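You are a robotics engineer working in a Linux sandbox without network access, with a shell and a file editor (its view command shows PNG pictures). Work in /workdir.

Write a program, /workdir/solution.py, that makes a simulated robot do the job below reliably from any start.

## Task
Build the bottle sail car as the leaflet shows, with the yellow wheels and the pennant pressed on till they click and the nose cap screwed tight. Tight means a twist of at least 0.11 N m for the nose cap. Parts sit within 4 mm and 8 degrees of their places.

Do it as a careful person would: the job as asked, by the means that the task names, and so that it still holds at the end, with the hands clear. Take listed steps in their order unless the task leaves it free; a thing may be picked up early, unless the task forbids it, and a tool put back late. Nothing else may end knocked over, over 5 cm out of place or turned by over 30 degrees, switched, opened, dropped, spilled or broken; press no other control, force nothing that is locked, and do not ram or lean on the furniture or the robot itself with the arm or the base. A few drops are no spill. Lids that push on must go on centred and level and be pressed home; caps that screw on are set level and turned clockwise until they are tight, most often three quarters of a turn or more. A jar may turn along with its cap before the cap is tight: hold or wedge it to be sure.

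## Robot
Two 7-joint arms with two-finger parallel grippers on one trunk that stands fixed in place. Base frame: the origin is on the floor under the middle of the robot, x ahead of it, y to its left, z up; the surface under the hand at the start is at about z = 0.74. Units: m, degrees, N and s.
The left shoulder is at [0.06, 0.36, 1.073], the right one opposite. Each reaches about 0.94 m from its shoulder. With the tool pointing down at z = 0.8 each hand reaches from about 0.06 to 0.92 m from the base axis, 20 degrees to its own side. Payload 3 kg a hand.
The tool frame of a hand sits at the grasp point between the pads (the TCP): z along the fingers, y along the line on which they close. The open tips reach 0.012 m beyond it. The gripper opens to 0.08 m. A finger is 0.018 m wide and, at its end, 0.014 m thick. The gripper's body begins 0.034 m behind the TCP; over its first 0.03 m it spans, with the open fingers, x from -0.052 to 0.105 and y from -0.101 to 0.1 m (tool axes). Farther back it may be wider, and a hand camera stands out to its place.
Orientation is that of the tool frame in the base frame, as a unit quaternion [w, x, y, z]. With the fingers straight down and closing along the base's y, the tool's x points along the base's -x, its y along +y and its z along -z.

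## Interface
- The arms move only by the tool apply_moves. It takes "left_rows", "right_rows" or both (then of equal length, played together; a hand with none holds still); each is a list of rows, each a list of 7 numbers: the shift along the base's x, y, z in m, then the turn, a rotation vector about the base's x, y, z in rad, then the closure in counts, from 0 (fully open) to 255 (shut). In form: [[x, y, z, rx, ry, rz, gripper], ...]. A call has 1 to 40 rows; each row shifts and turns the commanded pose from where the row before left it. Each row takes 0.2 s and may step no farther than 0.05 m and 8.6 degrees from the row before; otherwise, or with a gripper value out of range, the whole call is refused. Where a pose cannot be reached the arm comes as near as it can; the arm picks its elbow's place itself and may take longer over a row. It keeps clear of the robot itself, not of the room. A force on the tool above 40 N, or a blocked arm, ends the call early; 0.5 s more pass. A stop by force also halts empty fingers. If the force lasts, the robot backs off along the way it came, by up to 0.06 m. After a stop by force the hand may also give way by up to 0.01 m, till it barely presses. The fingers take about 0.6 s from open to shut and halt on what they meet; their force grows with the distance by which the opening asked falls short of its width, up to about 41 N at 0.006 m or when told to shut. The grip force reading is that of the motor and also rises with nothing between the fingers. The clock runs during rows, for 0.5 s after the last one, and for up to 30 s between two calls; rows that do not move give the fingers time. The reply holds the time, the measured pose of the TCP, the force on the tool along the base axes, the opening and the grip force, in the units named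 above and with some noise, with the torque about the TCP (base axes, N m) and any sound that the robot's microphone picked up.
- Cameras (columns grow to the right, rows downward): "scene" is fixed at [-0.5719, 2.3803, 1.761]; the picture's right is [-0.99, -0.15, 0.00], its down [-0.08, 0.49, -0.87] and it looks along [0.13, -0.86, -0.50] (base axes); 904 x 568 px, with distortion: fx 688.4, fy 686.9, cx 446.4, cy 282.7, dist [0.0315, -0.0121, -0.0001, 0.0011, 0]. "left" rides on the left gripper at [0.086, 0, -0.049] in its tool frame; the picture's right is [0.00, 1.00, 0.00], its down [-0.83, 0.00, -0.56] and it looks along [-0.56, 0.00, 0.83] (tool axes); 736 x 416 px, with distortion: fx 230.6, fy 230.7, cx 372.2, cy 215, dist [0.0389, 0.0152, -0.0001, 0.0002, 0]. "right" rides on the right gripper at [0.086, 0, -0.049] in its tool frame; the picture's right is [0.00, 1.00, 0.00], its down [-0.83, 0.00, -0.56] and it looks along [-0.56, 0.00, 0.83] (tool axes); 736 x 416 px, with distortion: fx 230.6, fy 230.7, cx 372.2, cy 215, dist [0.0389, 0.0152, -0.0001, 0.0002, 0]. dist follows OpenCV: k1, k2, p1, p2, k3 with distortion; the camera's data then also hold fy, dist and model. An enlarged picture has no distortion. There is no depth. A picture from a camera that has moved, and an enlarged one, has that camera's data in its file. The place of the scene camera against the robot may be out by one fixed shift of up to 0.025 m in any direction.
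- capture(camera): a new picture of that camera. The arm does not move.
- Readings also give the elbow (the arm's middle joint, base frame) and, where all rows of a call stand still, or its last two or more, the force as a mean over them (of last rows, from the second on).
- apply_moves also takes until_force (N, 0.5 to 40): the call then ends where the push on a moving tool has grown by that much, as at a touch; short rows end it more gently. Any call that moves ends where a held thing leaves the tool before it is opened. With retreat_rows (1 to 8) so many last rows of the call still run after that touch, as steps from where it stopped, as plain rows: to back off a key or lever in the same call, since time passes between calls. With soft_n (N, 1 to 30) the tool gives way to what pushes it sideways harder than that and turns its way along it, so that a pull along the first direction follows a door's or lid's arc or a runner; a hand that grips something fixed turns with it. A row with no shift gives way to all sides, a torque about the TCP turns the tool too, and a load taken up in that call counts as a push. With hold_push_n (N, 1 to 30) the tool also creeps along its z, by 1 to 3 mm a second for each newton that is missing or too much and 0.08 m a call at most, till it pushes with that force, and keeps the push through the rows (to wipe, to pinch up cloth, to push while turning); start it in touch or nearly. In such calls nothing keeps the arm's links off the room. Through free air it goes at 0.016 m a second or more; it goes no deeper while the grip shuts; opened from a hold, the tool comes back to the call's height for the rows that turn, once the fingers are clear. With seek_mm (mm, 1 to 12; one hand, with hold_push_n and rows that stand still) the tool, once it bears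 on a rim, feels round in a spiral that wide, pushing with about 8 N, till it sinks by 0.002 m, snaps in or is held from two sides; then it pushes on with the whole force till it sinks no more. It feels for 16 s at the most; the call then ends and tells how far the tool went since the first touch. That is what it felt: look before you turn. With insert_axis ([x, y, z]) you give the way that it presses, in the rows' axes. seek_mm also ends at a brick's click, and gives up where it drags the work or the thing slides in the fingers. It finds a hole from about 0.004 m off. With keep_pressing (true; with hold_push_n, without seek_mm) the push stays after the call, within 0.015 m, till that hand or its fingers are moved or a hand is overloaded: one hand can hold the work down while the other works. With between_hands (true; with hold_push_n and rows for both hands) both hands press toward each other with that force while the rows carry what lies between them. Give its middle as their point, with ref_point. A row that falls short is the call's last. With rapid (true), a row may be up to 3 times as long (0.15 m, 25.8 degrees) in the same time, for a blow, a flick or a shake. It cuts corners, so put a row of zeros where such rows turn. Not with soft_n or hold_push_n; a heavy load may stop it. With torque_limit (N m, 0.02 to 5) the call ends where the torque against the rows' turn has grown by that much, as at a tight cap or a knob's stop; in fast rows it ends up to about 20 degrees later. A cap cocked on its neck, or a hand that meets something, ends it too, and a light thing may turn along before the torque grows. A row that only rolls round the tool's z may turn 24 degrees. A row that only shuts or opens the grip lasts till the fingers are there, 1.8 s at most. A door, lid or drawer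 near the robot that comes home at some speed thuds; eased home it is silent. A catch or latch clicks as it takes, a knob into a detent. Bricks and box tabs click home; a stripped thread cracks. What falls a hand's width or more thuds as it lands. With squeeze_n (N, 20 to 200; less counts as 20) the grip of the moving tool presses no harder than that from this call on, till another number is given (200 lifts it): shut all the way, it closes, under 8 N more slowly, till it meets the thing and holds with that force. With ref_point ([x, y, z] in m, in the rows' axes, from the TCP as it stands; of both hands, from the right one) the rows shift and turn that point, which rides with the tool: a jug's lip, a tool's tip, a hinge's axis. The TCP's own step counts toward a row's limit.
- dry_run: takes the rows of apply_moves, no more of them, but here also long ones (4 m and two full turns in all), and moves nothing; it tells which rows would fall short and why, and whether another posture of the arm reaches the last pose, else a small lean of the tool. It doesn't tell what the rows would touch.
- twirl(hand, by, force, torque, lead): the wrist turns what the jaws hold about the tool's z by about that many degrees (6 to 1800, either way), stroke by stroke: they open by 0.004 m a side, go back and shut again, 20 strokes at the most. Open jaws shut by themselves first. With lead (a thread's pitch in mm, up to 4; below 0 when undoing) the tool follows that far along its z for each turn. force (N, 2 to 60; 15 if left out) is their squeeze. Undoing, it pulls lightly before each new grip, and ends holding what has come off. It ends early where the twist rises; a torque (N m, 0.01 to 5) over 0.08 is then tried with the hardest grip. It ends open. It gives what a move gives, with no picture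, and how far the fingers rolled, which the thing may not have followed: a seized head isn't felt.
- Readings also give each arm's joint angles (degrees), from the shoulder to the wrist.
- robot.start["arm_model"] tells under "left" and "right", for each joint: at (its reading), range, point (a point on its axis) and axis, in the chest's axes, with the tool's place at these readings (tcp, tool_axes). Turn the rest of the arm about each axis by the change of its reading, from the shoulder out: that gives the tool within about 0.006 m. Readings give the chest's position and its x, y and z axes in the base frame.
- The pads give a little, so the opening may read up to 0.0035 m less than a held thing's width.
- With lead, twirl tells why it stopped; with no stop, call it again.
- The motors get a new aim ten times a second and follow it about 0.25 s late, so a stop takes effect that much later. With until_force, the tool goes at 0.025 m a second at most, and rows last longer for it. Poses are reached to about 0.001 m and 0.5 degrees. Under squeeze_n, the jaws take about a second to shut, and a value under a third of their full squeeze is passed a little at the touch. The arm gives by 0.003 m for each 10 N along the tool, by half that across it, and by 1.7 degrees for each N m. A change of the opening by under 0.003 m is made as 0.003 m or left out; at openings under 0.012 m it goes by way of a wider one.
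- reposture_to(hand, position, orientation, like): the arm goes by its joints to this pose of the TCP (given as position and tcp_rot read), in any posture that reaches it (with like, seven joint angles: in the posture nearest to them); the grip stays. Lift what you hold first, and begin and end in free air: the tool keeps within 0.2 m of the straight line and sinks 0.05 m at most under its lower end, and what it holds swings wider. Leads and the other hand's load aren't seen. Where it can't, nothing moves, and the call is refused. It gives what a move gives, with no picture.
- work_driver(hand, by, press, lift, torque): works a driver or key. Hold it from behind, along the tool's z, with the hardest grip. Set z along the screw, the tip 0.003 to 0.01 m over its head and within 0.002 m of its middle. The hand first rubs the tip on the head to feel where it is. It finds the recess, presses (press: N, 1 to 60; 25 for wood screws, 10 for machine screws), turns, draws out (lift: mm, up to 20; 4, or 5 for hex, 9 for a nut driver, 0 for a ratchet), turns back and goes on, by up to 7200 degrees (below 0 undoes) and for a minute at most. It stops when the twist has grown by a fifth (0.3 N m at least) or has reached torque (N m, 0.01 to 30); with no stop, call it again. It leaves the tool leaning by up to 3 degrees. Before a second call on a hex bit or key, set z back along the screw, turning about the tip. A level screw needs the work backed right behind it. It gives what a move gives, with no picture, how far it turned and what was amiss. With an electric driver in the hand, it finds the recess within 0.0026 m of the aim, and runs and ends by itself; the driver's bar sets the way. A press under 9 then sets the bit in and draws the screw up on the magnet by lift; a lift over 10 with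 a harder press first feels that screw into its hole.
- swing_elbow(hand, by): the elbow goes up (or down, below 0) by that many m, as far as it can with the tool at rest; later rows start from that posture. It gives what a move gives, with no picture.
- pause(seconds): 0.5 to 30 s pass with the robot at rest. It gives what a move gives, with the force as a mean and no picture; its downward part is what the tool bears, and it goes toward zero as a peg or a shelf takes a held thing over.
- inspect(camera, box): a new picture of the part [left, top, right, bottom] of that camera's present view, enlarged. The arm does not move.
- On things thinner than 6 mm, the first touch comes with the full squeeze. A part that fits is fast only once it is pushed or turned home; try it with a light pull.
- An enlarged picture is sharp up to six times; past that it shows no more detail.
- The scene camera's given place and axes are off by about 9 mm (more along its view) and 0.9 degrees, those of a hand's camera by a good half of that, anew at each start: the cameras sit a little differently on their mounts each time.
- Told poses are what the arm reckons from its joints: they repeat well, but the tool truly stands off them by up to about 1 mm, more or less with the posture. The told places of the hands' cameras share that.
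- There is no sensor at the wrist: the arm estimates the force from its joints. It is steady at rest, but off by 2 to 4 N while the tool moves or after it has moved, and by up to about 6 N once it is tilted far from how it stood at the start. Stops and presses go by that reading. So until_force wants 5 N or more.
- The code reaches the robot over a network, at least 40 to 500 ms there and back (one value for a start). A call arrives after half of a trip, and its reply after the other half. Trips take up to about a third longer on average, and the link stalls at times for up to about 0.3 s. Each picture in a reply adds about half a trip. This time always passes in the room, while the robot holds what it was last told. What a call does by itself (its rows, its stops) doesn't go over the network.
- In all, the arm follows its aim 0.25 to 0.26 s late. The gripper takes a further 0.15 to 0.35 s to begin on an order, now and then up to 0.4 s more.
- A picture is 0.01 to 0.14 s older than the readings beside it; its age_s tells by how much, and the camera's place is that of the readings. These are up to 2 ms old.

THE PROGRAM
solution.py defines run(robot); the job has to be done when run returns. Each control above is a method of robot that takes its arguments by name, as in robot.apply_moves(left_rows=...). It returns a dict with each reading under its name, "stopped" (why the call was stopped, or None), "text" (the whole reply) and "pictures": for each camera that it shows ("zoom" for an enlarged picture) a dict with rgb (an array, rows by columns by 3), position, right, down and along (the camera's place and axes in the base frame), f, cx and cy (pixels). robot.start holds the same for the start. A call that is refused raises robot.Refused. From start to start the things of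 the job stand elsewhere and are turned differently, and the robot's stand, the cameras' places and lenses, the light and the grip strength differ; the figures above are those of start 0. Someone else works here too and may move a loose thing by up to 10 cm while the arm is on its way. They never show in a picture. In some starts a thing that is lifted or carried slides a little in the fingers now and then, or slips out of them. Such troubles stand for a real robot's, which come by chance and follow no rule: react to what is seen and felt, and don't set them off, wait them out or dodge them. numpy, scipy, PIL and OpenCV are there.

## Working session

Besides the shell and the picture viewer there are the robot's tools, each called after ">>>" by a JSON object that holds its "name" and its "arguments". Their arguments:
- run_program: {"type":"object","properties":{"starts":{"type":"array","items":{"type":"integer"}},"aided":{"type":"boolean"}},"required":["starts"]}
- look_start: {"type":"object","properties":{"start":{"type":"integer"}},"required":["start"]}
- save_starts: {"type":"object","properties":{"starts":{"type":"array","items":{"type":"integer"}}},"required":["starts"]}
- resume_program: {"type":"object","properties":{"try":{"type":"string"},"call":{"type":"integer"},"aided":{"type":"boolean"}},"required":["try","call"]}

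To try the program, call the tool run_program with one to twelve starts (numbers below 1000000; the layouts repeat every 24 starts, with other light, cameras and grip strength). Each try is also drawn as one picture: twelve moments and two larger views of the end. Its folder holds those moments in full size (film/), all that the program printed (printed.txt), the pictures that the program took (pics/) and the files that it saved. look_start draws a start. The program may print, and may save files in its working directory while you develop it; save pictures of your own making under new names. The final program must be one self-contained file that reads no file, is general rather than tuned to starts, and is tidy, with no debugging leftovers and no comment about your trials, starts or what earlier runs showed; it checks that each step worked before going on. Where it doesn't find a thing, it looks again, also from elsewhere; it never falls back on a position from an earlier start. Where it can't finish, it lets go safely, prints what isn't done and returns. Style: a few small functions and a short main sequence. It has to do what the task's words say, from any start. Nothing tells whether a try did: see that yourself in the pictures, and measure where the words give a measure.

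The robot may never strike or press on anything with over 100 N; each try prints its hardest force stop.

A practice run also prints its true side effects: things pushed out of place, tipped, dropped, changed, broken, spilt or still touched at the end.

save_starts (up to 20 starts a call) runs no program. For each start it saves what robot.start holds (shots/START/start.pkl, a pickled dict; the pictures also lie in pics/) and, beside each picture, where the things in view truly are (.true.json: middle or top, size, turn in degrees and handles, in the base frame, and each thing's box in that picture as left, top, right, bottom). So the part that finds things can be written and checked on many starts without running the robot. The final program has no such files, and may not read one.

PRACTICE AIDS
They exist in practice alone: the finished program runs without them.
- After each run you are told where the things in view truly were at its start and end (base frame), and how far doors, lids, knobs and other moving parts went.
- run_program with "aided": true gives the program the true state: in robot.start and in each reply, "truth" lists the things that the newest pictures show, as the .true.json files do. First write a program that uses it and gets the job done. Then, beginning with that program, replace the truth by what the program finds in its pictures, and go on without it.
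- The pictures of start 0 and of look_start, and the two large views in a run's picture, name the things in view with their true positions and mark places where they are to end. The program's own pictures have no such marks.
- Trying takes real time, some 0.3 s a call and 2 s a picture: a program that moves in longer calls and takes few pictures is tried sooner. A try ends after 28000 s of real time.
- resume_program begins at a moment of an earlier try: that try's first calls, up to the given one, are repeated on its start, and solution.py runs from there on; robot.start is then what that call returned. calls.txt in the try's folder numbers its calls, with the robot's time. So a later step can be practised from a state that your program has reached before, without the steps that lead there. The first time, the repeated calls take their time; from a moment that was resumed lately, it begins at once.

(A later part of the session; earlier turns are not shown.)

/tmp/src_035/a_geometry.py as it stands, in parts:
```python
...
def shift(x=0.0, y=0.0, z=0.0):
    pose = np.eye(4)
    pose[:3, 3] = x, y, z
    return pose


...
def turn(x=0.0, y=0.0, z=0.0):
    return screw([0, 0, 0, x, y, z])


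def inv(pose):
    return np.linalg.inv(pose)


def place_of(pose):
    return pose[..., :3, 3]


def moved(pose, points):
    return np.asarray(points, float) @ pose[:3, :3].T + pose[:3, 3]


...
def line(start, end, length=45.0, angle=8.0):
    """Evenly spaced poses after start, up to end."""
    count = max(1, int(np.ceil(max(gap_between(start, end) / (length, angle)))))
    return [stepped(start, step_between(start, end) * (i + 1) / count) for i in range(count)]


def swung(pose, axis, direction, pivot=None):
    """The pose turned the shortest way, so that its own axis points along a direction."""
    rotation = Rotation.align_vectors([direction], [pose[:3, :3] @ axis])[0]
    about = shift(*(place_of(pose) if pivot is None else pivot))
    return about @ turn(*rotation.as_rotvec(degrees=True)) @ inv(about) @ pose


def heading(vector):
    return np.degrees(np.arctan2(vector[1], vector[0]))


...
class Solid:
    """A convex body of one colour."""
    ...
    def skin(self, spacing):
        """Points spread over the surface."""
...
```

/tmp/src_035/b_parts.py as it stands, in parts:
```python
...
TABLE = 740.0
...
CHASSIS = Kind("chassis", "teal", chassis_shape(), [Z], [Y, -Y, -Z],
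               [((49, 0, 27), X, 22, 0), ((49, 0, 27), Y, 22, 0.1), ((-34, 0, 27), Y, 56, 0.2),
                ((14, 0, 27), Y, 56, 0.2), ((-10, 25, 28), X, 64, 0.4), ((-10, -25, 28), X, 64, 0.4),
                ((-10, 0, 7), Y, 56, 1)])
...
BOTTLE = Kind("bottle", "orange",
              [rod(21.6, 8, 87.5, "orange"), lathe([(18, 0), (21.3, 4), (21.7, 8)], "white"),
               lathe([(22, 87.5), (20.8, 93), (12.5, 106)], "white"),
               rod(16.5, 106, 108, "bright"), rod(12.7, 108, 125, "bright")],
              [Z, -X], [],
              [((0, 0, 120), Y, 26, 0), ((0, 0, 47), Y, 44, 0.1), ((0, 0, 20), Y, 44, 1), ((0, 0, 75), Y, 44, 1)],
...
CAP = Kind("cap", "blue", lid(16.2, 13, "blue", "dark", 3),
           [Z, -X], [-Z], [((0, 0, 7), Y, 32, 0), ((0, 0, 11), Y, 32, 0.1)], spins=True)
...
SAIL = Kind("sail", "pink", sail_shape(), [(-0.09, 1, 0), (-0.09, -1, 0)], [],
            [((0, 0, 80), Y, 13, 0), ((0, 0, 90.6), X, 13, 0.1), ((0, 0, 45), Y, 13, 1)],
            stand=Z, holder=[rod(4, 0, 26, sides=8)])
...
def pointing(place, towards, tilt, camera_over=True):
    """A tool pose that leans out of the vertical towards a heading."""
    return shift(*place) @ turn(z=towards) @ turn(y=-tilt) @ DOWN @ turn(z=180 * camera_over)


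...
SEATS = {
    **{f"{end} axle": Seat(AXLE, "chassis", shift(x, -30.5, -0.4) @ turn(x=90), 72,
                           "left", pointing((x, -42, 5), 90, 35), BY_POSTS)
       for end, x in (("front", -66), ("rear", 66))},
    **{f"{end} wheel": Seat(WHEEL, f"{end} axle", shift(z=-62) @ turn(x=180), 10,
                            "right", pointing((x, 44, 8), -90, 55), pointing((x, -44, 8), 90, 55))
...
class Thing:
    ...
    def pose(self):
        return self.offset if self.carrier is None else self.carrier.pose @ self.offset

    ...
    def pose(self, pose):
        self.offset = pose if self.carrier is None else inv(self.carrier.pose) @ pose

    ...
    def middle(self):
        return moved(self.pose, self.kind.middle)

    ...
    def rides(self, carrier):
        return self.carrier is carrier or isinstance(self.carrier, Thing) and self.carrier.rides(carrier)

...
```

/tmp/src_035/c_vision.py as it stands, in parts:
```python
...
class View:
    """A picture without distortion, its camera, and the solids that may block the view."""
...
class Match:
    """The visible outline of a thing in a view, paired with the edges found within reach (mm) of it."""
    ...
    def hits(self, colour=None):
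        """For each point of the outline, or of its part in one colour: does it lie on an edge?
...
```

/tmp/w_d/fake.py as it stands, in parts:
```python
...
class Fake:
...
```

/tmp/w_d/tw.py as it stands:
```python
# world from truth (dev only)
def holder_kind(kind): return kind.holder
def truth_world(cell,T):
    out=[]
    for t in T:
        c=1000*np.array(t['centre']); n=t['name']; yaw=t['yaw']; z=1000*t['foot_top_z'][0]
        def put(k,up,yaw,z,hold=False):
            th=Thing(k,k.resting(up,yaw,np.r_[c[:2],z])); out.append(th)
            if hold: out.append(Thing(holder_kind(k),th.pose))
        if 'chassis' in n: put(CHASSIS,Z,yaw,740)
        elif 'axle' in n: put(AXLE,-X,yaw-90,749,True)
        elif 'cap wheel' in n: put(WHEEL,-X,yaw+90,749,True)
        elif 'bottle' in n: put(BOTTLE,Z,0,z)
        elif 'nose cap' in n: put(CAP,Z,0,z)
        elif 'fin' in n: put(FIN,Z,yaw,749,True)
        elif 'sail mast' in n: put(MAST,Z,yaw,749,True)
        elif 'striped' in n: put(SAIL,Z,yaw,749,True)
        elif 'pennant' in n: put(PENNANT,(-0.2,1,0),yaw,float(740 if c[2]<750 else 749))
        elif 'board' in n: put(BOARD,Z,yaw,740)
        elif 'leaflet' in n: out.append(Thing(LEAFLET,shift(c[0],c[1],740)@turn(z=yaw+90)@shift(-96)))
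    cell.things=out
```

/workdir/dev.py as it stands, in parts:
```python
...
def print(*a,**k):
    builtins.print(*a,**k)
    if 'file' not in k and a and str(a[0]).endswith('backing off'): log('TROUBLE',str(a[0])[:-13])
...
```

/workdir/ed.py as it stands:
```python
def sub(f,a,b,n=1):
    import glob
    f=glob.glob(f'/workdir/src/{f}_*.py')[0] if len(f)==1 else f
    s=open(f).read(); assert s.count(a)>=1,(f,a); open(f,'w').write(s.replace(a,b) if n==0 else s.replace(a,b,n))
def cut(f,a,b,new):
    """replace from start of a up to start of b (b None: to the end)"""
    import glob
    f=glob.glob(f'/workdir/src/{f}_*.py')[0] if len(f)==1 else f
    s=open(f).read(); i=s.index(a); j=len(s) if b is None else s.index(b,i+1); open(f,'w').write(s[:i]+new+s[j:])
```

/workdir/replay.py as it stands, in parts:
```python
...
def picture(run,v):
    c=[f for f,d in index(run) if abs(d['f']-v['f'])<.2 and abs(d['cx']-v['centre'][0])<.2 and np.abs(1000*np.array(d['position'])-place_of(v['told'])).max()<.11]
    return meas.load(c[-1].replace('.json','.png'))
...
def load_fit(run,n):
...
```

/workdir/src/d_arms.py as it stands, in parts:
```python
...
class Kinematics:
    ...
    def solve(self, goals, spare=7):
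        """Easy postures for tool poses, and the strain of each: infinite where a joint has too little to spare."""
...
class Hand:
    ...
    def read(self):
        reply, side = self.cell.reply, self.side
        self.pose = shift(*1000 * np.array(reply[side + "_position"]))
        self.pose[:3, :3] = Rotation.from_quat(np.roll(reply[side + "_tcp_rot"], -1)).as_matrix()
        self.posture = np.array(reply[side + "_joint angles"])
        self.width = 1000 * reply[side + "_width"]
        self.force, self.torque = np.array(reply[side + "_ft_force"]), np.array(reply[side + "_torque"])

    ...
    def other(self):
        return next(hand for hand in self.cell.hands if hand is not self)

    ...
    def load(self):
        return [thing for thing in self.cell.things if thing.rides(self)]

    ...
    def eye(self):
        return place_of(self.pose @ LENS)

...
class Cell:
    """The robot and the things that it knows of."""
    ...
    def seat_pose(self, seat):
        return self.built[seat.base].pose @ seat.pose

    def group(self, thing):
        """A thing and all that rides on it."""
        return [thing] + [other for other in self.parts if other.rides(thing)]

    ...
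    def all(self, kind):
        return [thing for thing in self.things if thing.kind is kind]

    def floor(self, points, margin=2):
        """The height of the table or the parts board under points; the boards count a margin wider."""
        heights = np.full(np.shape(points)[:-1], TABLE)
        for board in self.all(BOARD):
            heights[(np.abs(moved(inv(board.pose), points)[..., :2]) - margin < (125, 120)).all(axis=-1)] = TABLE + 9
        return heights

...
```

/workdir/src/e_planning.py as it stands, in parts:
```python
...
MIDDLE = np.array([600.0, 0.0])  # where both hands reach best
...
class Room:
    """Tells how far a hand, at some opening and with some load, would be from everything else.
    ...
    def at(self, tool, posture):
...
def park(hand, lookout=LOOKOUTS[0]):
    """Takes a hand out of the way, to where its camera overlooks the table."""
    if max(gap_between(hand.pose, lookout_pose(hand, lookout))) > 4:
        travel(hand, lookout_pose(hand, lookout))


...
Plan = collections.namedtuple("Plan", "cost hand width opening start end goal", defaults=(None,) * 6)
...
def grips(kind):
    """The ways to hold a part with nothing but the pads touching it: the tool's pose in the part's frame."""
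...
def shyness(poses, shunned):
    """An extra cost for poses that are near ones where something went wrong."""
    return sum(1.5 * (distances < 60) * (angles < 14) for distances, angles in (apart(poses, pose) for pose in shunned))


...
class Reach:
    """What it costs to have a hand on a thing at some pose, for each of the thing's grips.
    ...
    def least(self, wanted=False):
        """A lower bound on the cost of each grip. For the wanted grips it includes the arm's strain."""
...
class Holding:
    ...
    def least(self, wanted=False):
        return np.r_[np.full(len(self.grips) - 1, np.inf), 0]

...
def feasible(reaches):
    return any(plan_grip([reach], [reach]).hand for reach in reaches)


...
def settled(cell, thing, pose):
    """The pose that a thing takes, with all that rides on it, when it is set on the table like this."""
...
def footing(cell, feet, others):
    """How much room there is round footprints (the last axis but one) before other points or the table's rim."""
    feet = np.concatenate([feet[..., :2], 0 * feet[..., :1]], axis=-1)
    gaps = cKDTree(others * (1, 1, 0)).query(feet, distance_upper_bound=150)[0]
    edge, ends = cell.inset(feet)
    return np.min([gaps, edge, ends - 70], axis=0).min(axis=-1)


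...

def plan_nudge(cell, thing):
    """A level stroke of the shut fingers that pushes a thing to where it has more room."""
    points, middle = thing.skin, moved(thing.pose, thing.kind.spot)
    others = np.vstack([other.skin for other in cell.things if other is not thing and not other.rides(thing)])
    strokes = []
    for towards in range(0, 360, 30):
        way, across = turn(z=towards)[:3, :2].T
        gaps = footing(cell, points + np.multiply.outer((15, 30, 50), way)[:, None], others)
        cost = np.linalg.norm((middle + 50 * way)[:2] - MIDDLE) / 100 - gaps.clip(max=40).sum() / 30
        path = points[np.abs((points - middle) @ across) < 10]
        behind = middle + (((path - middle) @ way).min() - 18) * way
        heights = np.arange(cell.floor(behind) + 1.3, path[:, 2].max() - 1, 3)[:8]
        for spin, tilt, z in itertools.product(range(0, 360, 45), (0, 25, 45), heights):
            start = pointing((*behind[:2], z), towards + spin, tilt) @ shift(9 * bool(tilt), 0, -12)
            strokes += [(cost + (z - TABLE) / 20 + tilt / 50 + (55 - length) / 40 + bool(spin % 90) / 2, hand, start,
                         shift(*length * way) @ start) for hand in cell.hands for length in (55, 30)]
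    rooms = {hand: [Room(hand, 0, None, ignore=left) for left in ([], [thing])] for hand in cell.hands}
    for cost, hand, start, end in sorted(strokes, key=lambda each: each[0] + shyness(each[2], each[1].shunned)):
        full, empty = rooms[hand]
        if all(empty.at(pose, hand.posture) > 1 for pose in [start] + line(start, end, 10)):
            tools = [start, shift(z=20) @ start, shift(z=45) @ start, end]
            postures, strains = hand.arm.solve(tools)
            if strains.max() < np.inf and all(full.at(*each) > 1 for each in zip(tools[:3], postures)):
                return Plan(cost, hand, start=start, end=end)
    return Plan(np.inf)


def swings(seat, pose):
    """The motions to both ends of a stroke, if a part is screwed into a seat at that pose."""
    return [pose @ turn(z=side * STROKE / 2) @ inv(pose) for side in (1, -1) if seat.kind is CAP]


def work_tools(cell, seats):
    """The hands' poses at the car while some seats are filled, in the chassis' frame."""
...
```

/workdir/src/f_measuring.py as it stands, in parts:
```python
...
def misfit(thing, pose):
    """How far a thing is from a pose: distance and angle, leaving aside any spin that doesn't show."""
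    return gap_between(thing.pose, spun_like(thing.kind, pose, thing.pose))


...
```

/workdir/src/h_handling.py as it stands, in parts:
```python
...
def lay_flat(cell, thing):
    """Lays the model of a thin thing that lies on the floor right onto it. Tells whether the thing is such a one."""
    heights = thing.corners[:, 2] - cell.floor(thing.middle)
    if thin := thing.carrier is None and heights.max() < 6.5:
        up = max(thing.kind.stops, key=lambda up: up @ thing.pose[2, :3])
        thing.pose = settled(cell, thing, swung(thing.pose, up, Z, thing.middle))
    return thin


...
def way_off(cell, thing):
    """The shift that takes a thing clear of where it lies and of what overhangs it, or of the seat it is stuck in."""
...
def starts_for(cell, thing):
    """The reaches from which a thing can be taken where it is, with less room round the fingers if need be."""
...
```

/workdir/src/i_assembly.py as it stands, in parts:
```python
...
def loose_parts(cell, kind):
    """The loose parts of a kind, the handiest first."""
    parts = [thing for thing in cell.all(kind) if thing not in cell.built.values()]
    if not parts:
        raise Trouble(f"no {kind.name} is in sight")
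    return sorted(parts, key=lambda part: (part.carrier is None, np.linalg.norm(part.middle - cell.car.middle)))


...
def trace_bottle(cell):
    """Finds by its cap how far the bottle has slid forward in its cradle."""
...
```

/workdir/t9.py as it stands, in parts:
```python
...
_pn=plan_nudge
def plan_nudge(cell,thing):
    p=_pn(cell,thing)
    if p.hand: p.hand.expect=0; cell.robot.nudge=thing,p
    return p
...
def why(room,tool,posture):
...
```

```bash
cd /workdir; cat > /tmp/p.py <<'E'
from ed import *
sub('h','''thing.carrier is None and heights.max() < 6.5:''','''thing.carrier is None and -3.5 < heights.min() and heights.max() < 6.5:''')
E
python /tmp/p.py; cat > /tmp/q3.py <<'E'
from replay import *
run='035_start214'
T,D,V,_=load_fit(run,143); car=[t for t in T if t.kind is CHASSIS][0]; b=[t for t in T if t.kind is BOTTLE][0]; cap=[t for t in T if t.kind is CAP][0]
for n in (129,132,175,180):
    d=pickle.load(open(f'runs/{run}/rec{n:03d}.pkl','rb'))
    W=[View(picture(run,v),inv(v['told'])@v['camera'],v['gains'],[(Solid(c),p) for c,p in v['blockers']]) for v in d['views']]
    class H:
        def __init__(s,v): s.v=v
        def view(s,*a): return s.v
    cell=Cell.__new__(Cell); cell.built={'chassis':car,'bottle':b,'cap':cap}; cell.hands=[H(v) for v in W[:2]]
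    b.offset=SEATS['bottle'].pose
    print([round(Match(v,cap,1,[]).hits().mean(),2) for v in W[:2]],end=' ')
    trace_bottle(cell); print(n,misfit(b,cell.seat_pose(SEATS['bottle'])),[round(Match(v,cap,1,[]).hits().mean(),2) for v in W[:2]])
E
python /tmp/q3.py; cat t9.py | tail -25; cat t11.py
```

```text
[np.float64(0.1), np.float64(0.05)] 129 [54.  0.] [np.float64(0.45), np.float64(0.1)]
[np.float64(0.06), np.float64(0.07)] 132 [54.  0.] [np.float64(0.15), np.float64(0.42)]
[np.float64(0.08), np.float64(0.09)] 175 [50.  0.] [np.float64(0.14), np.float64(0.43)]
[np.float64(0.06), np.float64(0.01)] 180 [48.  0.] [np.float64(0.28), np.float64(0.36)]
    if worst[1]: print('   CLASH %s %s %.1f t=%.0f in'%(h.side,worst[1],worst[0],s.r['t']),[f.name for f in traceback.extract_stack() if f.name not in('g','am','follow','go','_c','call','_a','ask','clash','<module>','run','persist','fill')][-4:],flush=True)
def am(s,**k):
    c=s.cell; s.trace=[]
    r=dict(_am(s,**k)); r['text']=''; r.pop('heard',0); r['stopped']=None
    for h in c.hands:
        if h.side+'_rows' in k:
            if not ('until_force' in k and traceback.extract_stack()[-9].name=='lower' or any(f.name in('lower','push') for f in traceback.extract_stack())): clash(s,h,s.trace[::2]+s.trace[-1:])
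            T=s.trace[-1][0]
            if getattr(s,'nudge',None) and gap_between(T,s.nudge[1].end)[0]<1: t,p=s.nudge; t.pose=shift(*(place_of(p.end)-place_of(p.start))*46/55)@t.pose; s.done=True
            elif getattr(s,'done',0): s.nudge=None; s.done=False
            for t in h.load:
                if t.carrier is h and t.kind in (WHEEL,PENNANT):
                    for n,seat in SEATS.items():
                        if seat.kind is t.kind and n not in c.built and seat.base in c.built and np.linalg.norm(place_of(T@t.offset)-place_of(c.seat_pose(seat)))<1.6: r['heard']='snap'
            if 'torque_limit' in k:
                s.turned=getattr(s,'turned',0)+5
                if s.turned>10: r['stopped']='torque'
    s.r=r
    return r
Fake.apply_moves=am
for n in map(int,sys.argv[1:]):
    r=Fake(n); r.n=n; r.rng=np.random.default_rng([n,int(os.environ.get('SEED',0))]); r.drops=collections.Counter(); t=time.time(); print('== layout',n,flush=True)
    try: run(r)
    except Exception: traceback.print_exc()
    print('   built',len(r.cell.built)-1,'sim %.0f s, calls %d, cpu %.0f s'%(r.r['t'],r.calls,time.time()-t),'swings',getattr(r,'swings',0),flush=True)
# [DROP=p] [SEED=k] [FROM=name] t9.py N... : whole job on the kinematic fake, with collision check and mock drops
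import sys,time,traceback
exec(open('fake.py').read()); exec(open('tw.py').read())
VERB=os.environ.get('V'); DROP=float(os.environ.get('DROP',0)); FROM=os.environ.get('FROM')
def log(*a):
    if VERB and not str(a[0]).startswith(('push','screw','    ','stroke')): print('%6.1f'%(_CELL[0].reply['t'] if _CELL[0] else 0),*a,flush=True)
    elif a[0] in('nudge','plan_meeting','plan_rest','DROP','lower'): print('    -',*a[:3],flush=True)
_c0=Cell.__init__
def ci(s,robot): _c0(s,robot); robot.cell=s
Cell.__init__=ci
Hand.view=lambda s,*a,**k: None
fit=lambda d,*a,**k:(1,[np.ones(20)]*len(d))
os.makedirs('/tmp/fs',exist_ok=True)
def resume(cell):
    if FROM:
        b=open(FROM if '/' in FROM else f'/tmp/fs/{cell.robot.n}_{FROM}.pkl','rb').read(); restore(cell,base64.b64encode(b)); cell.ready=True
        cell.robot.r=cell.reply=pickle.loads(b)['reply']
        for h in cell.hands: h.read()
def get_bearings(cell,*a):
    if cell.ready: return
    truth_world(cell,truths.load(cell.robot.n)); cell.lost=[]; cell.parts=[t for t in cell.things if t.kind in KIT]; cell.built={'chassis':cell.all(CHASSIS)[0]}
    for h in cell.hands: h.play=TRUED
    xs=np.vstack([t.corners for t in cell.things]); cell.table_half=725; cell.table=shift(min(xs[:,0].min()-5,470),np.clip(0,xs[:,1].max()-700,xs[:,1].min()+700))
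def survey(cell,kit=None):
    for h in cell.hands: park(h)
    for t in list(cell.lost):
        t.pose=settled(cell,t,swung(t.pose,max(t.kind.stops+t.kind.falls,key=lambda u:unit(u)@t.pose[2,:3]),Z)); cell.note(t)
def study(cell,thing): thing.vague=False
_g=grasp
def grasp(plan,thing):
    plan.hand.expect=plan.width-1
    return _g(plan,thing)
_pn=plan_nudge
def plan_nudge(cell,thing):
    p=_pn(cell,thing)
    if p.hand: p.hand.expect=0; cell.robot.nudge=thing,p
    return p
_take=take
def take(plan,thing):
    had=thing.carrier is plan.hand; r=_take(plan,thing); cell=plan.hand.cell; rng=cell.robot.rng
    if r and not had and rng.random()<DROP and cell.robot.drops[thing]<2 and (thing is not cell.car or len(cell.built)==1):
        cell.robot.drops[thing]+=1; c=thing.middle; cell.lose(thing); ups=thing.kind.stops+thing.kind.falls
        if thing.kind is PENNANT: ups=ups[:2]
        others=np.vstack([t.skin for t in cell.things])
        for k in range(500):
            pose=turn(z=rng.uniform(0,360))@swung(np.eye(4),ups[rng.integers(len(ups))],Z)@shift(*-thing.kind.middle)
            thing.pose=settled(cell,thing,shift(*c[:2]+rng.normal(0,25+k/3,2))@pose)
            if footing(cell,thing.skin,others)>2.5: break
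        log('DROP',thing.kind.name,(thing.middle.round().tolist(),thing.pose[2,:3].round(1).tolist())); plan.hand.expect=0
        raise Trouble('slipped')
    return r
_am=Fake.apply_moves
def why(room,tool,posture):
    h=room.hand; cell=h.cell; corners,balls=moved(tool,room.corners),arm_balls(h.arm,posture,tool); arm=balls[:6]
    d=np.linalg.norm(balls[:,None]-room.balls,axis=2)-ELBOW_ROOM[:,None]-ELBOW_ROOM
    t=dict(floor=(corners[:,2]-cell.floor(corners)).min(),armfloor=arm[:,2].min()-TABLE-62,wall=cell.inset(corners)[1].min()-10,armwall=(cell.inset(arm)[1]-WALL_ROOM).min(),armthing=room.tree.query(arm)[0].min()-62)
    t['balls%s'%(tuple(map(int,np.unravel_index(d.argmin(),d.shape))),)]=d.min()
    sol=fingers(round(h.width))+HAND_BODY
    for o in cell.things:
        if o not in h.load: p=moved(inv(tool),o.skin); g=[s.distance(p).min() for s in sol]; t[o.kind.name+'/%d'%np.argmin(g)]=min(g)
    p=moved(inv(tool)@h.other.pose,hand_skin(round(h.other.width))); g=np.array([s.distance(p) for s in sol]); i,j=np.unravel_index(g.argmin(),g.shape); t['otherhand/%d%s%s'%(i,p[j].round(),hand_skin(round(h.other.width))[j].round())]=g.min()
    return ' '.join('%s %.0f'%kv for kv in sorted(t.items(),key=lambda kv:kv[1])[:2])+' |all %.0f'%room.at(tool,posture)
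_tr=travel
def travel(hand,goal,legs=None):
    try: return _tr(hand,goal,legs)
    except Trouble as e:
        room=Room(hand,hand.width,hand.other,hand.load); q,st=hand.arm.solve(goal)
        print('   NOWAY',[f.name for f in traceback.extract_stack() if f.name not in('g','<module>','run','persist','fill','<genexpr>')][-4:-1],'from',place_of(hand.pose).round(),why(room,hand.pose,hand.posture),'to',place_of(goal).round(),why(room,goal,q[0]),'strain',st,hand.posture.round(),q[0].round(),flush=True); raise
def clash(s,h,poses):
    c=s.cell; nud=getattr(s,'nudge',None); room=Room(h,max(h.width,0),h.other,ignore=[nud[0]] if nud else []); worst=(0,'')
    for T,q in poses:
        g=room.at(T,q)
        if g<min(-1.3,worst[0]): worst=g,why(room,T,q)
        for t in h.load:
            P=T@inv(h.pose)@t.pose; pts=moved(P,t.kind.skin); g=(pts[:,2]-c.floor(pts,-2)).min()
            if g<min(-2.5,worst[0]): worst=g,t.kind.name+' floor'
            for o in c.things:
                if o in h.load or o in c.built.values() or 'holder' in o.kind.name or o.kind is BOARD or np.linalg.norm(o.middle-moved(P,t.kind.middle))>o.kind.radius+t.kind.radius: continue
                g=min(sol.distance(moved(inv(o.pose),pts)).min() for sol in o.kind.shape)
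                if g<min(-1,worst[0]): worst=g,t.kind.name+' '+o.kind.name
    if worst[1]: print('   CLASH %s %s %.1f t=%.0f in'%(h.side,worst[1],worst[0],s.r['t']),[f.name for f in traceback.extract_stack() if f.name not in('g','am','follow','go','_c','call','_a','ask','clash','<module>','run','persist','fill')][-4:],flush=True)
def am(s,**k):
    c=s.cell; s.trace=[]
    r=dict(_am(s,**k)); r['text']=''; r.pop('heard',0); r['stopped']=None
    for h in c.hands:
        if h.side+'_rows' in k:
            if not ('until_force' in k and traceback.extract_stack()[-9].name=='lower' or any(f.name in('lower','push') for f in traceback.extract_stack())): clash(s,h,s.trace[::2]+s.trace[-1:])
            T=s.trace[-1][0]
            if getattr(s,'nudge',None) and gap_between(T,s.nudge[1].end)[0]<1: t,p=s.nudge; t.pose=shift(*(place_of(p.end)-place_of(p.start))*46/55)@t.pose; s.done=True
            elif getattr(s,'done',0): s.nudge=None; s.done=False
            for t in h.load:
                if t.carrier is h and t.kind in (WHEEL,PENNANT):
                    for n,seat in SEATS.items():
                        if seat.kind is t.kind and n not in c.built and seat.base in c.built and np.linalg.norm(place_of(T@t.offset)-place_of(c.seat_pose(seat)))<1.6: r['heard']='snap'
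            if 'torque_limit' in k:
                s.turned=getattr(s,'turned',0)+5
                if s.turned>10: r['stopped']='torque'
    s.r=r
    return r
Fake.apply_moves=am
exec(open('exp_drop.py').read())
for n in map(int,sys.argv[1:]):
    r=Fake(n); r.n=n; r.rng=np.random.default_rng([n,int(os.environ.get('SEED',0))]); r.drops=collections.Counter(); t=time.time(); print('== layout',n,flush=True)
    try: run(r)
    except Exception: traceback.print_exc()
    print('   built',len(r.cell.built)-1,'sim %.0f s, calls %d, cpu %.0f s'%(r.r['t'],r.calls,time.time()-t),'swings',getattr(r,'swings',0),flush=True)
```

```bash
cd /workdir; sed -i "s/if o in h.load or o in c.built.values() or 'holder'/if o in h.load or (o in c.built.values() and not any(f.name in ('travel','take') for f in traceback.extract_stack())) or 'holder'/" t9.py; ls /tmp/fs | grep -E "_(fin|bottle)" | tr '\n' ' '; echo; (timeout 200 python t9.py 14 > /tmp/f1.txt 2>&1 &); N=$(ls /tmp/fs | grep _fin.pkl | head -1 | cut -d_ -f1); DROP=0.6 FROM=fin timeout 170 python t9.py $N > /tmp/f2.txt 2>&1; sleep 5; cut -c1-220 /tmp/f1.txt /tmp/f2.txt
```

```text
0_bottle.pkl 0_fin.pkl 10_bottle.pkl 10_fin.pkl 11_bottle.pkl 11_fin.pkl 12_bottle.pkl 12_fin.pkl 13_bottle.pkl 13_fin.pkl 14_bottle.pkl 14_fin.pkl 15_bottle.pkl 15_fin.pkl 16_bottle.pkl 16_fin.pkl 17_bottle.pkl 17_fin.pkl 18_bottle.pkl 18_fin.pkl 19_bottle.pkl 19_fin.pkl 1_bottle.pkl 1_fin.pkl 20_bottle.pkl 20_fin.pkl 21_bottle.pkl 21_fin.pkl 22_bottle.pkl 22_fin.pkl 23_bottle.pkl 23_fin.pkl 2_bottle.pkl 2_fin.pkl 3_bottle.pkl 3_fin.pkl 4_bottle.pkl 4_fin.pkl 5_bottle.pkl 5_fin.pkl 6_bottle.pkl 6_fin.pkl 7_bottle.pkl 7_fin.pkl 8_bottle.pkl 8_fin.pkl 9_bottle.pkl 9_fin.pkl 
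== layout 14
    - nudge  pennant
   CLASH left pennant mast -2.4 t=770 in ['fetch_for', 'fetch', 'take', 'take']
The sail car is built.
   built 10 sim 818 s, calls 311, cpu 124 s swings 3
== layout 0
    - DROP mast ([748.0, -337.0, 749.0], [-1.0, 0.0, -0.1])
slipped; backing off
    - DROP sail ([638.0, -132.0, 753.0], [-0.1, -1.0, -0.0])
slipped; backing off
    - nudge  sail
    - nudge  sail
    - nudge  sail
    - nudge  sail
    - nudge  sail
    - nudge  sail
    - nudge  sail
   CLASH left armthing -19 fin/4 3 |all -19 -19.1 t=980 in ['fetch_for', 'fetch', 'prepare', 'nudge']
   CLASH left armthing -13 fin/4 3 |all -13 -13.4 t=982 in ['fetch_for', 'fetch', 'prepare', 'nudge']
    - nudge  sail
    - nudge  sail
    - nudge TROUBLE the sail can't be reached
the sail can't be reached; backing off
    - nudge  sail
    - nudge TROUBLE the sail can't be reached
the sail can't be reached; backing off
    - nudge  sail
    - nudge TROUBLE the sail can't be reached
the sail can't be reached; backing off
    - nudge  sail
```

```bash
cd /workdir; cat > /tmp/q4.py <<'E'
import sys; sys.argv=sys.argv[:1]; import os; os.environ['FROM']='sail'
exec(open('t9.py').read())
r=Fake(0); r.n=0; r.rng=np.random.default_rng(0); r.drops=collections.Counter(); cell=Cell(r)
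for t in cell.things: print(t.kind.name,t.middle.round(),round(heading(t.pose[:3,0])),t.pose[2,:3].round(2))
s=cell.all(SAIL)[0]; print(way_off(cell,s), moved(s.pose,(0,0,90)).round(), moved(s.pose,(0,0,0)).round())
for h in cell.hands:
    R=Reach(h,s,s.pose,9); c=R.least(True); print(h.side,np.isfinite(c).sum())
    for i in np.argsort(c)[:4]:
        if c[i]<np.inf:
            T,q=R.tools[i,0],R.postures[i,0]; full,_=R.rooms(R.grips[i].width); h.width=22
            print('  ',place_of(T).round(),T[:3,2].round(1),'%.1f'%full.at(T,q),why(full,T,q))
import cv2
im=np.full((700,700,3),255,np.uint8)
for t in cell.things:
    for p in t.skin: cv2.circle(im,(int(350-p[1]),int(1100-p[0])),1,(0,0,255) if t is s else (90,90,90))
cv2.imwrite('/tmp/m.png',im)
E
python /tmp/q4.py 2>&1 | tail -32
```

```text
axle [642.  56. 760.] -105 [ 0.  1. -0.]
axle holder [566. 506. 760.] 171 [-1.  0.  0.]
axle [677. 184. 760.] -105 [ 0.  1. -0.]
axle holder [555. 432. 760.] 171 [-1.  0.  0.]
bottle [667. 145. 793.] 161 [ 1.  0. -0.]
mast holder [ 705. -248.  762.] -88 [0. 0. 1.]
sail holder [685. -99. 762.] -88 [0. 0. 1.]
fin [636.  31. 796.] -105 [0. 0. 1.]
fin holder [ 572. -168.  755.] -88 [0. 0. 1.]
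yellow wheel [713. 174. 760.] -105 [ 0. -1.  0.]
yellow wheel holder [697. 488. 752.] -9 [-1.  0.  0.]
yellow wheel holder [685. 414. 752.] -9 [-1.  0.  0.]
pennant [ 663. -229.  754.] 81 [-0.2  1.   0. ]
parts board [ 627. -171.  744.] -88 [0. 0. 1.]
parts board [616. 423. 744.] -99 [0. 0. 1.]
chassis [660. 120. 776.] -105 [0. 0. 1.]
yellow wheel [679.  47. 760.] -105 [ 0. -1.  0.]
cap [682. 202. 793.] 161 [ 1.  0. -0.]
mast [647.  73. 858.] -105 [0. 0. 1.]
sail [684.  53. 744.] -69 [-0.1 -1.  -0. ]
[40.  0. 42.] [714.  96. 747.] [630.  64. 747.]
left 10
   [721.  98. 754.] [-0.   0.1 -1. ] -36.7 armthing -37 bottle/4 -15 |all -37
   [721.  98. 754.] [-0.   0.1 -1. ] -36.6 armthing -37 bottle/4 -15 |all -37
   [715.  96. 755.] [-0.   0.1 -1. ] -32.0 armthing -32 bottle/4 -17 |all -32
   [715.  95. 757.] [-0.   0.1 -1. ] -30.8 armthing -31 bottle/4 -16 |all -31
right 6
   [713.  95. 757.] [ 0.1  0.1 -1. ] -3.2 bottle/4 -19 mast/6 -12 |all -3
   [713.  95. 757.] [ 0.1  0.1 -1. ] -3.1 bottle/4 -19 mast/7 -10 |all -3
   [715.  95. 757.] [-0.   0.1 -1. ] -30.9 armthing -31 bottle/4 -16 |all -31
   [715.  95. 757.] [-0.   0.1 -1. ] -30.9 armthing -31 bottle/4 -16 |all -31
```

View /tmp/m.png

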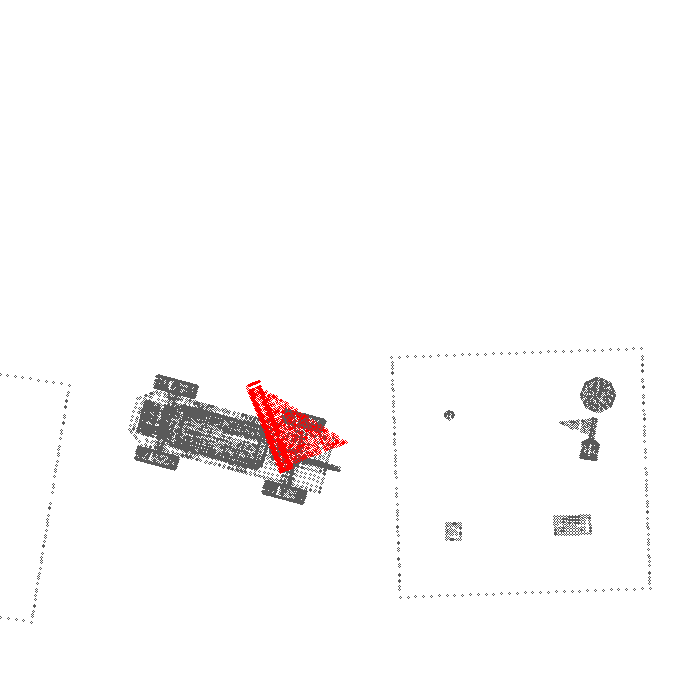

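```bash
cd /workdir; cat > /tmp/p.py <<'E'
from ed import *
cut('e','def plan_nudge(','def swings(','''def plan_nudge(cell, thing):
    """A level stroke of the shut fingers that pushes a thing to where it has more room, and not into anything."""
    points, middle = thing.skin, moved(thing.pose, thing.kind.spot)
    others = np.vstack([other.skin for other in cell.things if other is not thing and not other.rides(thing)])
    obstacles, strokes = cKDTree(others[others[:, 2] > points[:, 2].min() + 1]), []
    for towards, length in itertools.product(range(0, 360, 30), (55, 30)):
        way, across = turn(z=towards)[:3, :2].T
        pushed = points + np.multiply.outer(np.linspace(0, length - 8, 7), way)[:, None]
        touches = (obstacles.query(pushed, distance_upper_bound=3)[0] < 3).sum(axis=1)
        if touches.max() > touches[0]:
            continue
        cost = np.linalg.norm((middle + length * way)[:2] - MIDDLE) / 100 + (55 - length) / 80
        cost -= footing(cell, pushed[2::2], others).clip(max=40).sum() / 30
        path = points[np.abs((points - middle) @ across) < 10]
        behind = middle + (((path - middle) @ way).min() - 18) * way
        heights = np.arange(cell.floor(behind) + 1.3, path[:, 2].max() - 1, 3)[:8]
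        for spin, tilt, z, hand in itertools.product(range(0, 360, 45), (0, 25, 45), heights, cell.hands):
            start = pointing((*behind[:2], z), towards + spin, tilt) @ shift(9 * bool(tilt), 0, -12)
            strokes.append((cost + (z - TABLE) / 20 + tilt / 50 + bool(spin % 90) / 2 + shyness(start, hand.shunned),
                            hand, start, shift(*length * way) @ start))
    rooms = {hand: [Room(hand, 0, None, ignore=left) for left in ([], [thing])] for hand in cell.hands}
    for cost, hand, start, end in sorted(strokes, key=lambda stroke: stroke[0]):
        full, empty = rooms[hand]
        if all(empty.at(pose, hand.posture) > 1 for pose in [start] + line(start, end, 10)):
            tools = [start, shift(z=20) @ start, shift(z=45) @ start, end]
            postures, strains = hand.arm.solve(tools)
            if strains.max() < np.inf and all(map(lambda room, *where: room.at(*where) > 1,
                                                  (full, full, full, empty), tools, postures)):
                return Plan(cost, hand, start=start, end=end)
    return Plan(np.inf)


''')
E
python /tmp/p.py; cat > t15.py <<'E'
# t15.py name trials layouts... : dropped part beside the built car: grips, nudges
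import sys,os; A=sys.argv[1:]; sys.argv=sys.argv[:1]; os.environ['FROM']=A[0]
exec(open('t9.py').read())
K=SEATS[A[0]].kind; res=collections.Counter(); t0=time.time(); ims=[]
for n in map(int,A[2:]):
    r=Fake(n); r.n=n; rng=np.random.default_rng(n); cell=Cell(r)
    for h in cell.hands: park(h)
    th=loose_parts(cell,K)[0]; a=th.middle; b=place_of(cell.seat_pose(SEATS[A[0]]))
    others=np.vstack([t.skin for t in cell.things if t is not th])
    for trial in range(int(A[1])):
        c=a+(b-a)*rng.uniform()
        for k in range(500):
            ups=K.stops[:2]
            pose=turn(z=rng.uniform(0,360))@swung(np.eye(4),ups[rng.integers(len(ups))],Z)@shift(*-K.middle)
            th.pose=settled(cell,th,shift(*c[:2]+rng.normal(0,25+k/3,2))@pose)
            if footing(cell,th.skin,others)>2: break
        out=''; im=np.full((500,700,3),255,np.uint8)
        for p in others: cv2.circle(im,(int(350-p[1]),int(950-p[0])),1,(90,90,90))
        for h in cell.hands: h.shunned=[]
        for k in range(5):
            for p in th.skin: cv2.circle(im,(int(350-p[1]),int(950-p[0])),1,(60*k,0,255-60*k))
            if starts_for(cell,th): out+='grip'; break
            p=_pn(cell,th)
            if not p.hand: out+='STUCK'; break
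            p.hand.shunned.append(p.start)
            d=place_of(p.end)-place_of(p.start); th.pose=settled(cell,th,shift(*d*(1-9/np.linalg.norm(d)))@th.pose); out+='n'
        res[out]+=1
        if 'grip' not in out or len(out)>6: ims.append(cv2.putText(im,f'{n} {out}',(5,20),0,.7,(0,0,0),2))
print(A[0],dict(res),'%.0f s'%(time.time()-t0))
if ims: ims=ims[:6]; ims+=[ims[0]*0]*(-len(ims)%2); cv2.imwrite(f'/tmp/n_{A[0]}.png',np.vstack([np.hstack(ims[i:i+2]) for i in range(0,len(ims),2)]))
E
ls -la /tmp/fs/{1,2,3,4,5}_sail.pkl | cut -c30-; (timeout 100 python t15.py fin 4 1 2 3 4 5 > /tmp/f1.txt 2>&1 &) ; timeout 100 python t15.py sail 4 1 2 3 4 5 2>&1 | tail -5; sleep 2; cat /tmp/f1.txt | tail -5
```

```text
 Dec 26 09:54 /tmp/fs/1_sail.pkl
 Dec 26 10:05 /tmp/fs/2_sail.pkl
 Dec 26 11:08 /tmp/fs/3_sail.pkl
 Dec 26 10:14 /tmp/fs/4_sail.pkl
 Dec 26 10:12 /tmp/fs/5_sail.pkl
fin {'nnnnn': 2, 'grip': 12, 'nngrip': 2, 'ngrip': 4} 31 s
```

```bash
cd /workdir; sed -i "s/        res\[out\]+=1/        res[out]+=1; print(n,out,'%.0f'%(time.time()-t0),end='; ',flush=True)\n        if time.time()-t0>45: break/" t15.py; (timeout 70 python t15.py sail 3 4 5 6 > /tmp/f1.txt 2>&1 &) ; timeout 70 python t15.py sail 3 1 2 3 2>&1 | tail -5; sleep 1; cat /tmp/f1.txt | tail -5; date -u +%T; python - <<'E'
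import cv2,numpy as np
a=[cv2.imread(f'/tmp/n_{k}.png') for k in ('fin','sail')]; cv2.imwrite('/tmp/m.png',np.vstack([x for x in a if x is not None]))
E
```

```text
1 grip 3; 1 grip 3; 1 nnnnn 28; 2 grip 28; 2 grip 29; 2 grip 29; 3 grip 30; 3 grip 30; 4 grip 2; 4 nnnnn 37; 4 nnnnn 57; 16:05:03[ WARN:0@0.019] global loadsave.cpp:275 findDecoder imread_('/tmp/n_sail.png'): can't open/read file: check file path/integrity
```

View /tmp/m.png

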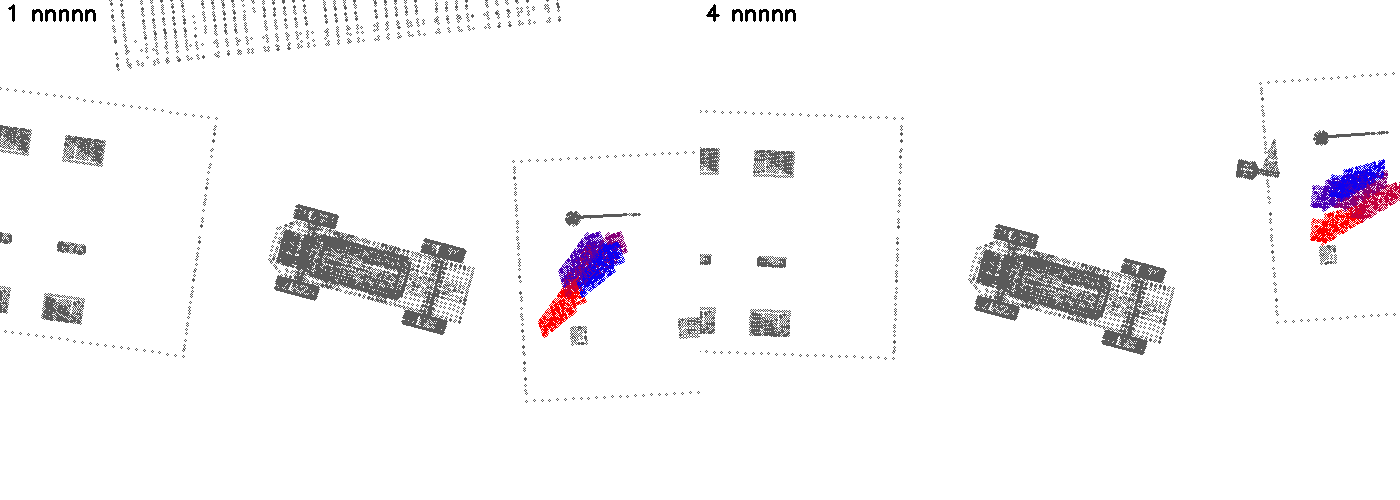

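```bash
cd /workdir; cat > /tmp/p.py <<'E'
from ed import *
cut('e','def plan_nudge(','def swings(','''def shoves(cell, thing):
    """How a thing can be pushed without meeting anything: a cost, the heading and the length.

    It costs less the sooner the way leads to where the thing can be gripped, or else the more room there is.
    """
    others = np.vstack([other.skin for other in cell.things if other not in cell.group(thing)])
    points, steps = thing.skin[::3], np.arange(0, 141, 7)
    obstacles = cKDTree(others[others[:, 2] > points[:, 2].min() + 1])
    for towards in range(0, 360, 30):
        shifts = np.outer(steps, turn(z=towards)[:3, 0])
        touches = (obstacles.query(points + shifts[:, None], distance_upper_bound=3)[0] < 3).sum(axis=1)
        stops = [i for i in (3, 7, 13, 20) if touches[:i + 1].max() <= touches[0]]
        for i, gap in zip(stops, footing(cell, points + shifts[stops, None], others)):
            pose = settled(cell, thing, shift(*shifts[i]) @ thing.pose)
            if gap > 5 and feasible(Reach(hand, thing, pose) for hand in cell.hands):
                yield steps[i] / 70 - min(gap, 30) / 30, towards, min(steps[i], 49)
                break
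            if steps[i] < 50:
                yield 4 + np.linalg.norm(place_of(pose)[:2] - MIDDLE) / 100 - min(gap, 60) / 20, towards, steps[i]


def plan_nudge(cell, thing):
    """A level stroke of the shut fingers that pushes a thing towards where it can be gripped."""
    points, middle, strokes = thing.skin, moved(thing.pose, thing.kind.spot), []
    for cost, towards, length in shoves(cell, thing):
        way, across = turn(z=towards)[:3, :2].T
        path = points[np.abs((points - middle) @ across) < 10]
        behind = middle + (((path - middle) @ way).min() - 18) * way
        heights = np.arange(cell.floor(behind) + 1.3, path[:, 2].max() - 1, 3)[:8]
        for spin, tilt in itertools.product(range(0, 360, 45), (0, 25, 45)):
            tool = pointing((*behind[:2], 0), towards + spin, tilt) @ shift(9 * bool(tilt), 0, -12)
            strokes += [(cost + (z - TABLE) / 20 + tilt / 50 + bool(spin % 90) / 2 + shyness(start, hand.shunned), hand,
                         start, (length + 9) * way) for z in heights for start in [shift(z=z) @ tool]
                        for hand in cell.hands]
    rooms = {hand: [Room(hand, 0, None, ignore=left) for left in ([], [thing])] for hand in cell.hands}
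    for cost, hand, start, stroke in sorted(strokes, key=lambda each: each[0]):
        (full, empty), end = rooms[hand], shift(*stroke) @ start
        if full.at(start, hand.posture) > 1 and all(empty.at(pose, hand.posture) > 1 for pose in line(start, end, 10)):
            tools = [start, shift(z=20) @ start, shift(z=45) @ start, end]
            postures, strains = hand.arm.solve(tools)
            checks = zip((full, full, full, empty), tools, postures)
            if strains.max() < np.inf and all(room.at(*where) > 1 for room, *where in checks):
                return Plan(cost, hand, start=start, end=end)
    return Plan(np.inf)


''')
E
python /tmp/p.py;  awk 'length>120{print FILENAME": "FNR}' src/*.py; sed -i "s/>45: break/>60: break/" t15.py; (timeout 85 python t15.py fin 4 1 4 > /tmp/f1.txt 2>&1 &) ; timeout 85 python t15.py sail 3 1 4 2>&1 | tail -5; sleep 1; cat /tmp/f1.txt | tail -5
```

```text
1 grip 2; 1 grip 3; 1 nnngrip 27; 4 grip 28; 4 nngrip 33; 4 nngrip 37; sail {'grip': 3, 'nnngrip': 1, 'nngrip': 2} 37 s
1 nngrip 8; 1 grip 9; 1 grip 9; 1 nngrip 17; 4 ngrip 21; 4 grip 21; 4 nngrip 27; 4 ngrip 31; fin {'nngrip': 3, 'grip': 3, 'ngrip': 2} 31 s
```

```bash
cd /workdir && ls src && cat mk.py && cat exp_drop.py && wc -l src/*.py | tail -12
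```

```text
a_geometry.py
b_parts.py
c_vision.py
d_arms.py
e_planning.py
f_measuring.py
g_finding.py
h_handling.py
i_assembly.py
j_main.py
# mk.py [final | exp.py [state.pkl]]
import sys,glob,base64,json,os
src=''.join(open(f).read() for f in sorted(glob.glob('src/?_*.py')))
if sys.argv[1:2]!=['final']:
    src+=open('dev.py').read()
    if len(sys.argv)>2: src+='\nSTATE=%r\n'%[(json.load(open(os.path.dirname(f)+'/pics/000_left.json'))['position'],int(f.split('start')[1].split('/')[0]),base64.b64encode(open(f,'rb').read())) for f in sys.argv[2:]]
    if len(sys.argv)>1: src+=open(sys.argv[1]).read()
open('solution.py','w').write(src)

# ---- practice of recoveries: on two old starts only, parts are let fall on purpose
PRACTICE={163: [0.5248, 0.2847, 1.0644], 171: [0.4771, 0.2469, 1.0687]}
class _S(dict):
    def __iter__(s): return (k for k in dict.__iter__(s) if k in ('bottle','fin','mast','sail','pennant'))
    def items(s): return [(k,s[k]) for k in s]
FALL={}
_fo=Hand.follow
def _follow(self,poses,**o):
    t=self.held
    if t and t.kind in FALL and sys._getframe(1).f_code.co_name=='travel' and len(poses)>6:
        _fo(self,poses[:max(1,int(len(poses)*FALL.pop(t.kind)))],**o)
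        log('PRACTICE DROP',t.kind.name,t.middle); self.cell.lose(t); self.set_jaws(min(80,self.width+12)); self.gripping=True
        raise Trouble('let fall on purpose')
    return _fo(self,poses,**o)
Hand.follow=_follow
import sys
TIME_CAP=2350
_run2=run
def run(robot):
    global SEATS,TIME_CAP
    p=np.array(robot.start['pictures']['left']['position']) if 'Fake' not in globals() else np.array(PRACTICE[163])
    for n,q in PRACTICE.items():
        if np.abs(p-q).max()<2e-4:
            print('practice of recoveries, not a whole job'); SEATS=_S(SEATS); TIME_CAP=1950
            FALL.update({FIN:0.3,SAIL:0.35,MAST:0.3} if n==163 else {FIN:0.55,SAIL:0.2,BOTTLE:0.3,MAST:0.5})
    _run2(robot)
   149 src/a_geometry.py
   165 src/b_parts.py
   234 src/c_vision.py
   264 src/d_arms.py
   549 src/e_planning.py
    90 src/f_measuring.py
   263 src/g_finding.py
   233 src/h_handling.py
   317 src/i_assembly.py
    97 src/j_main.py
  2361 total
```

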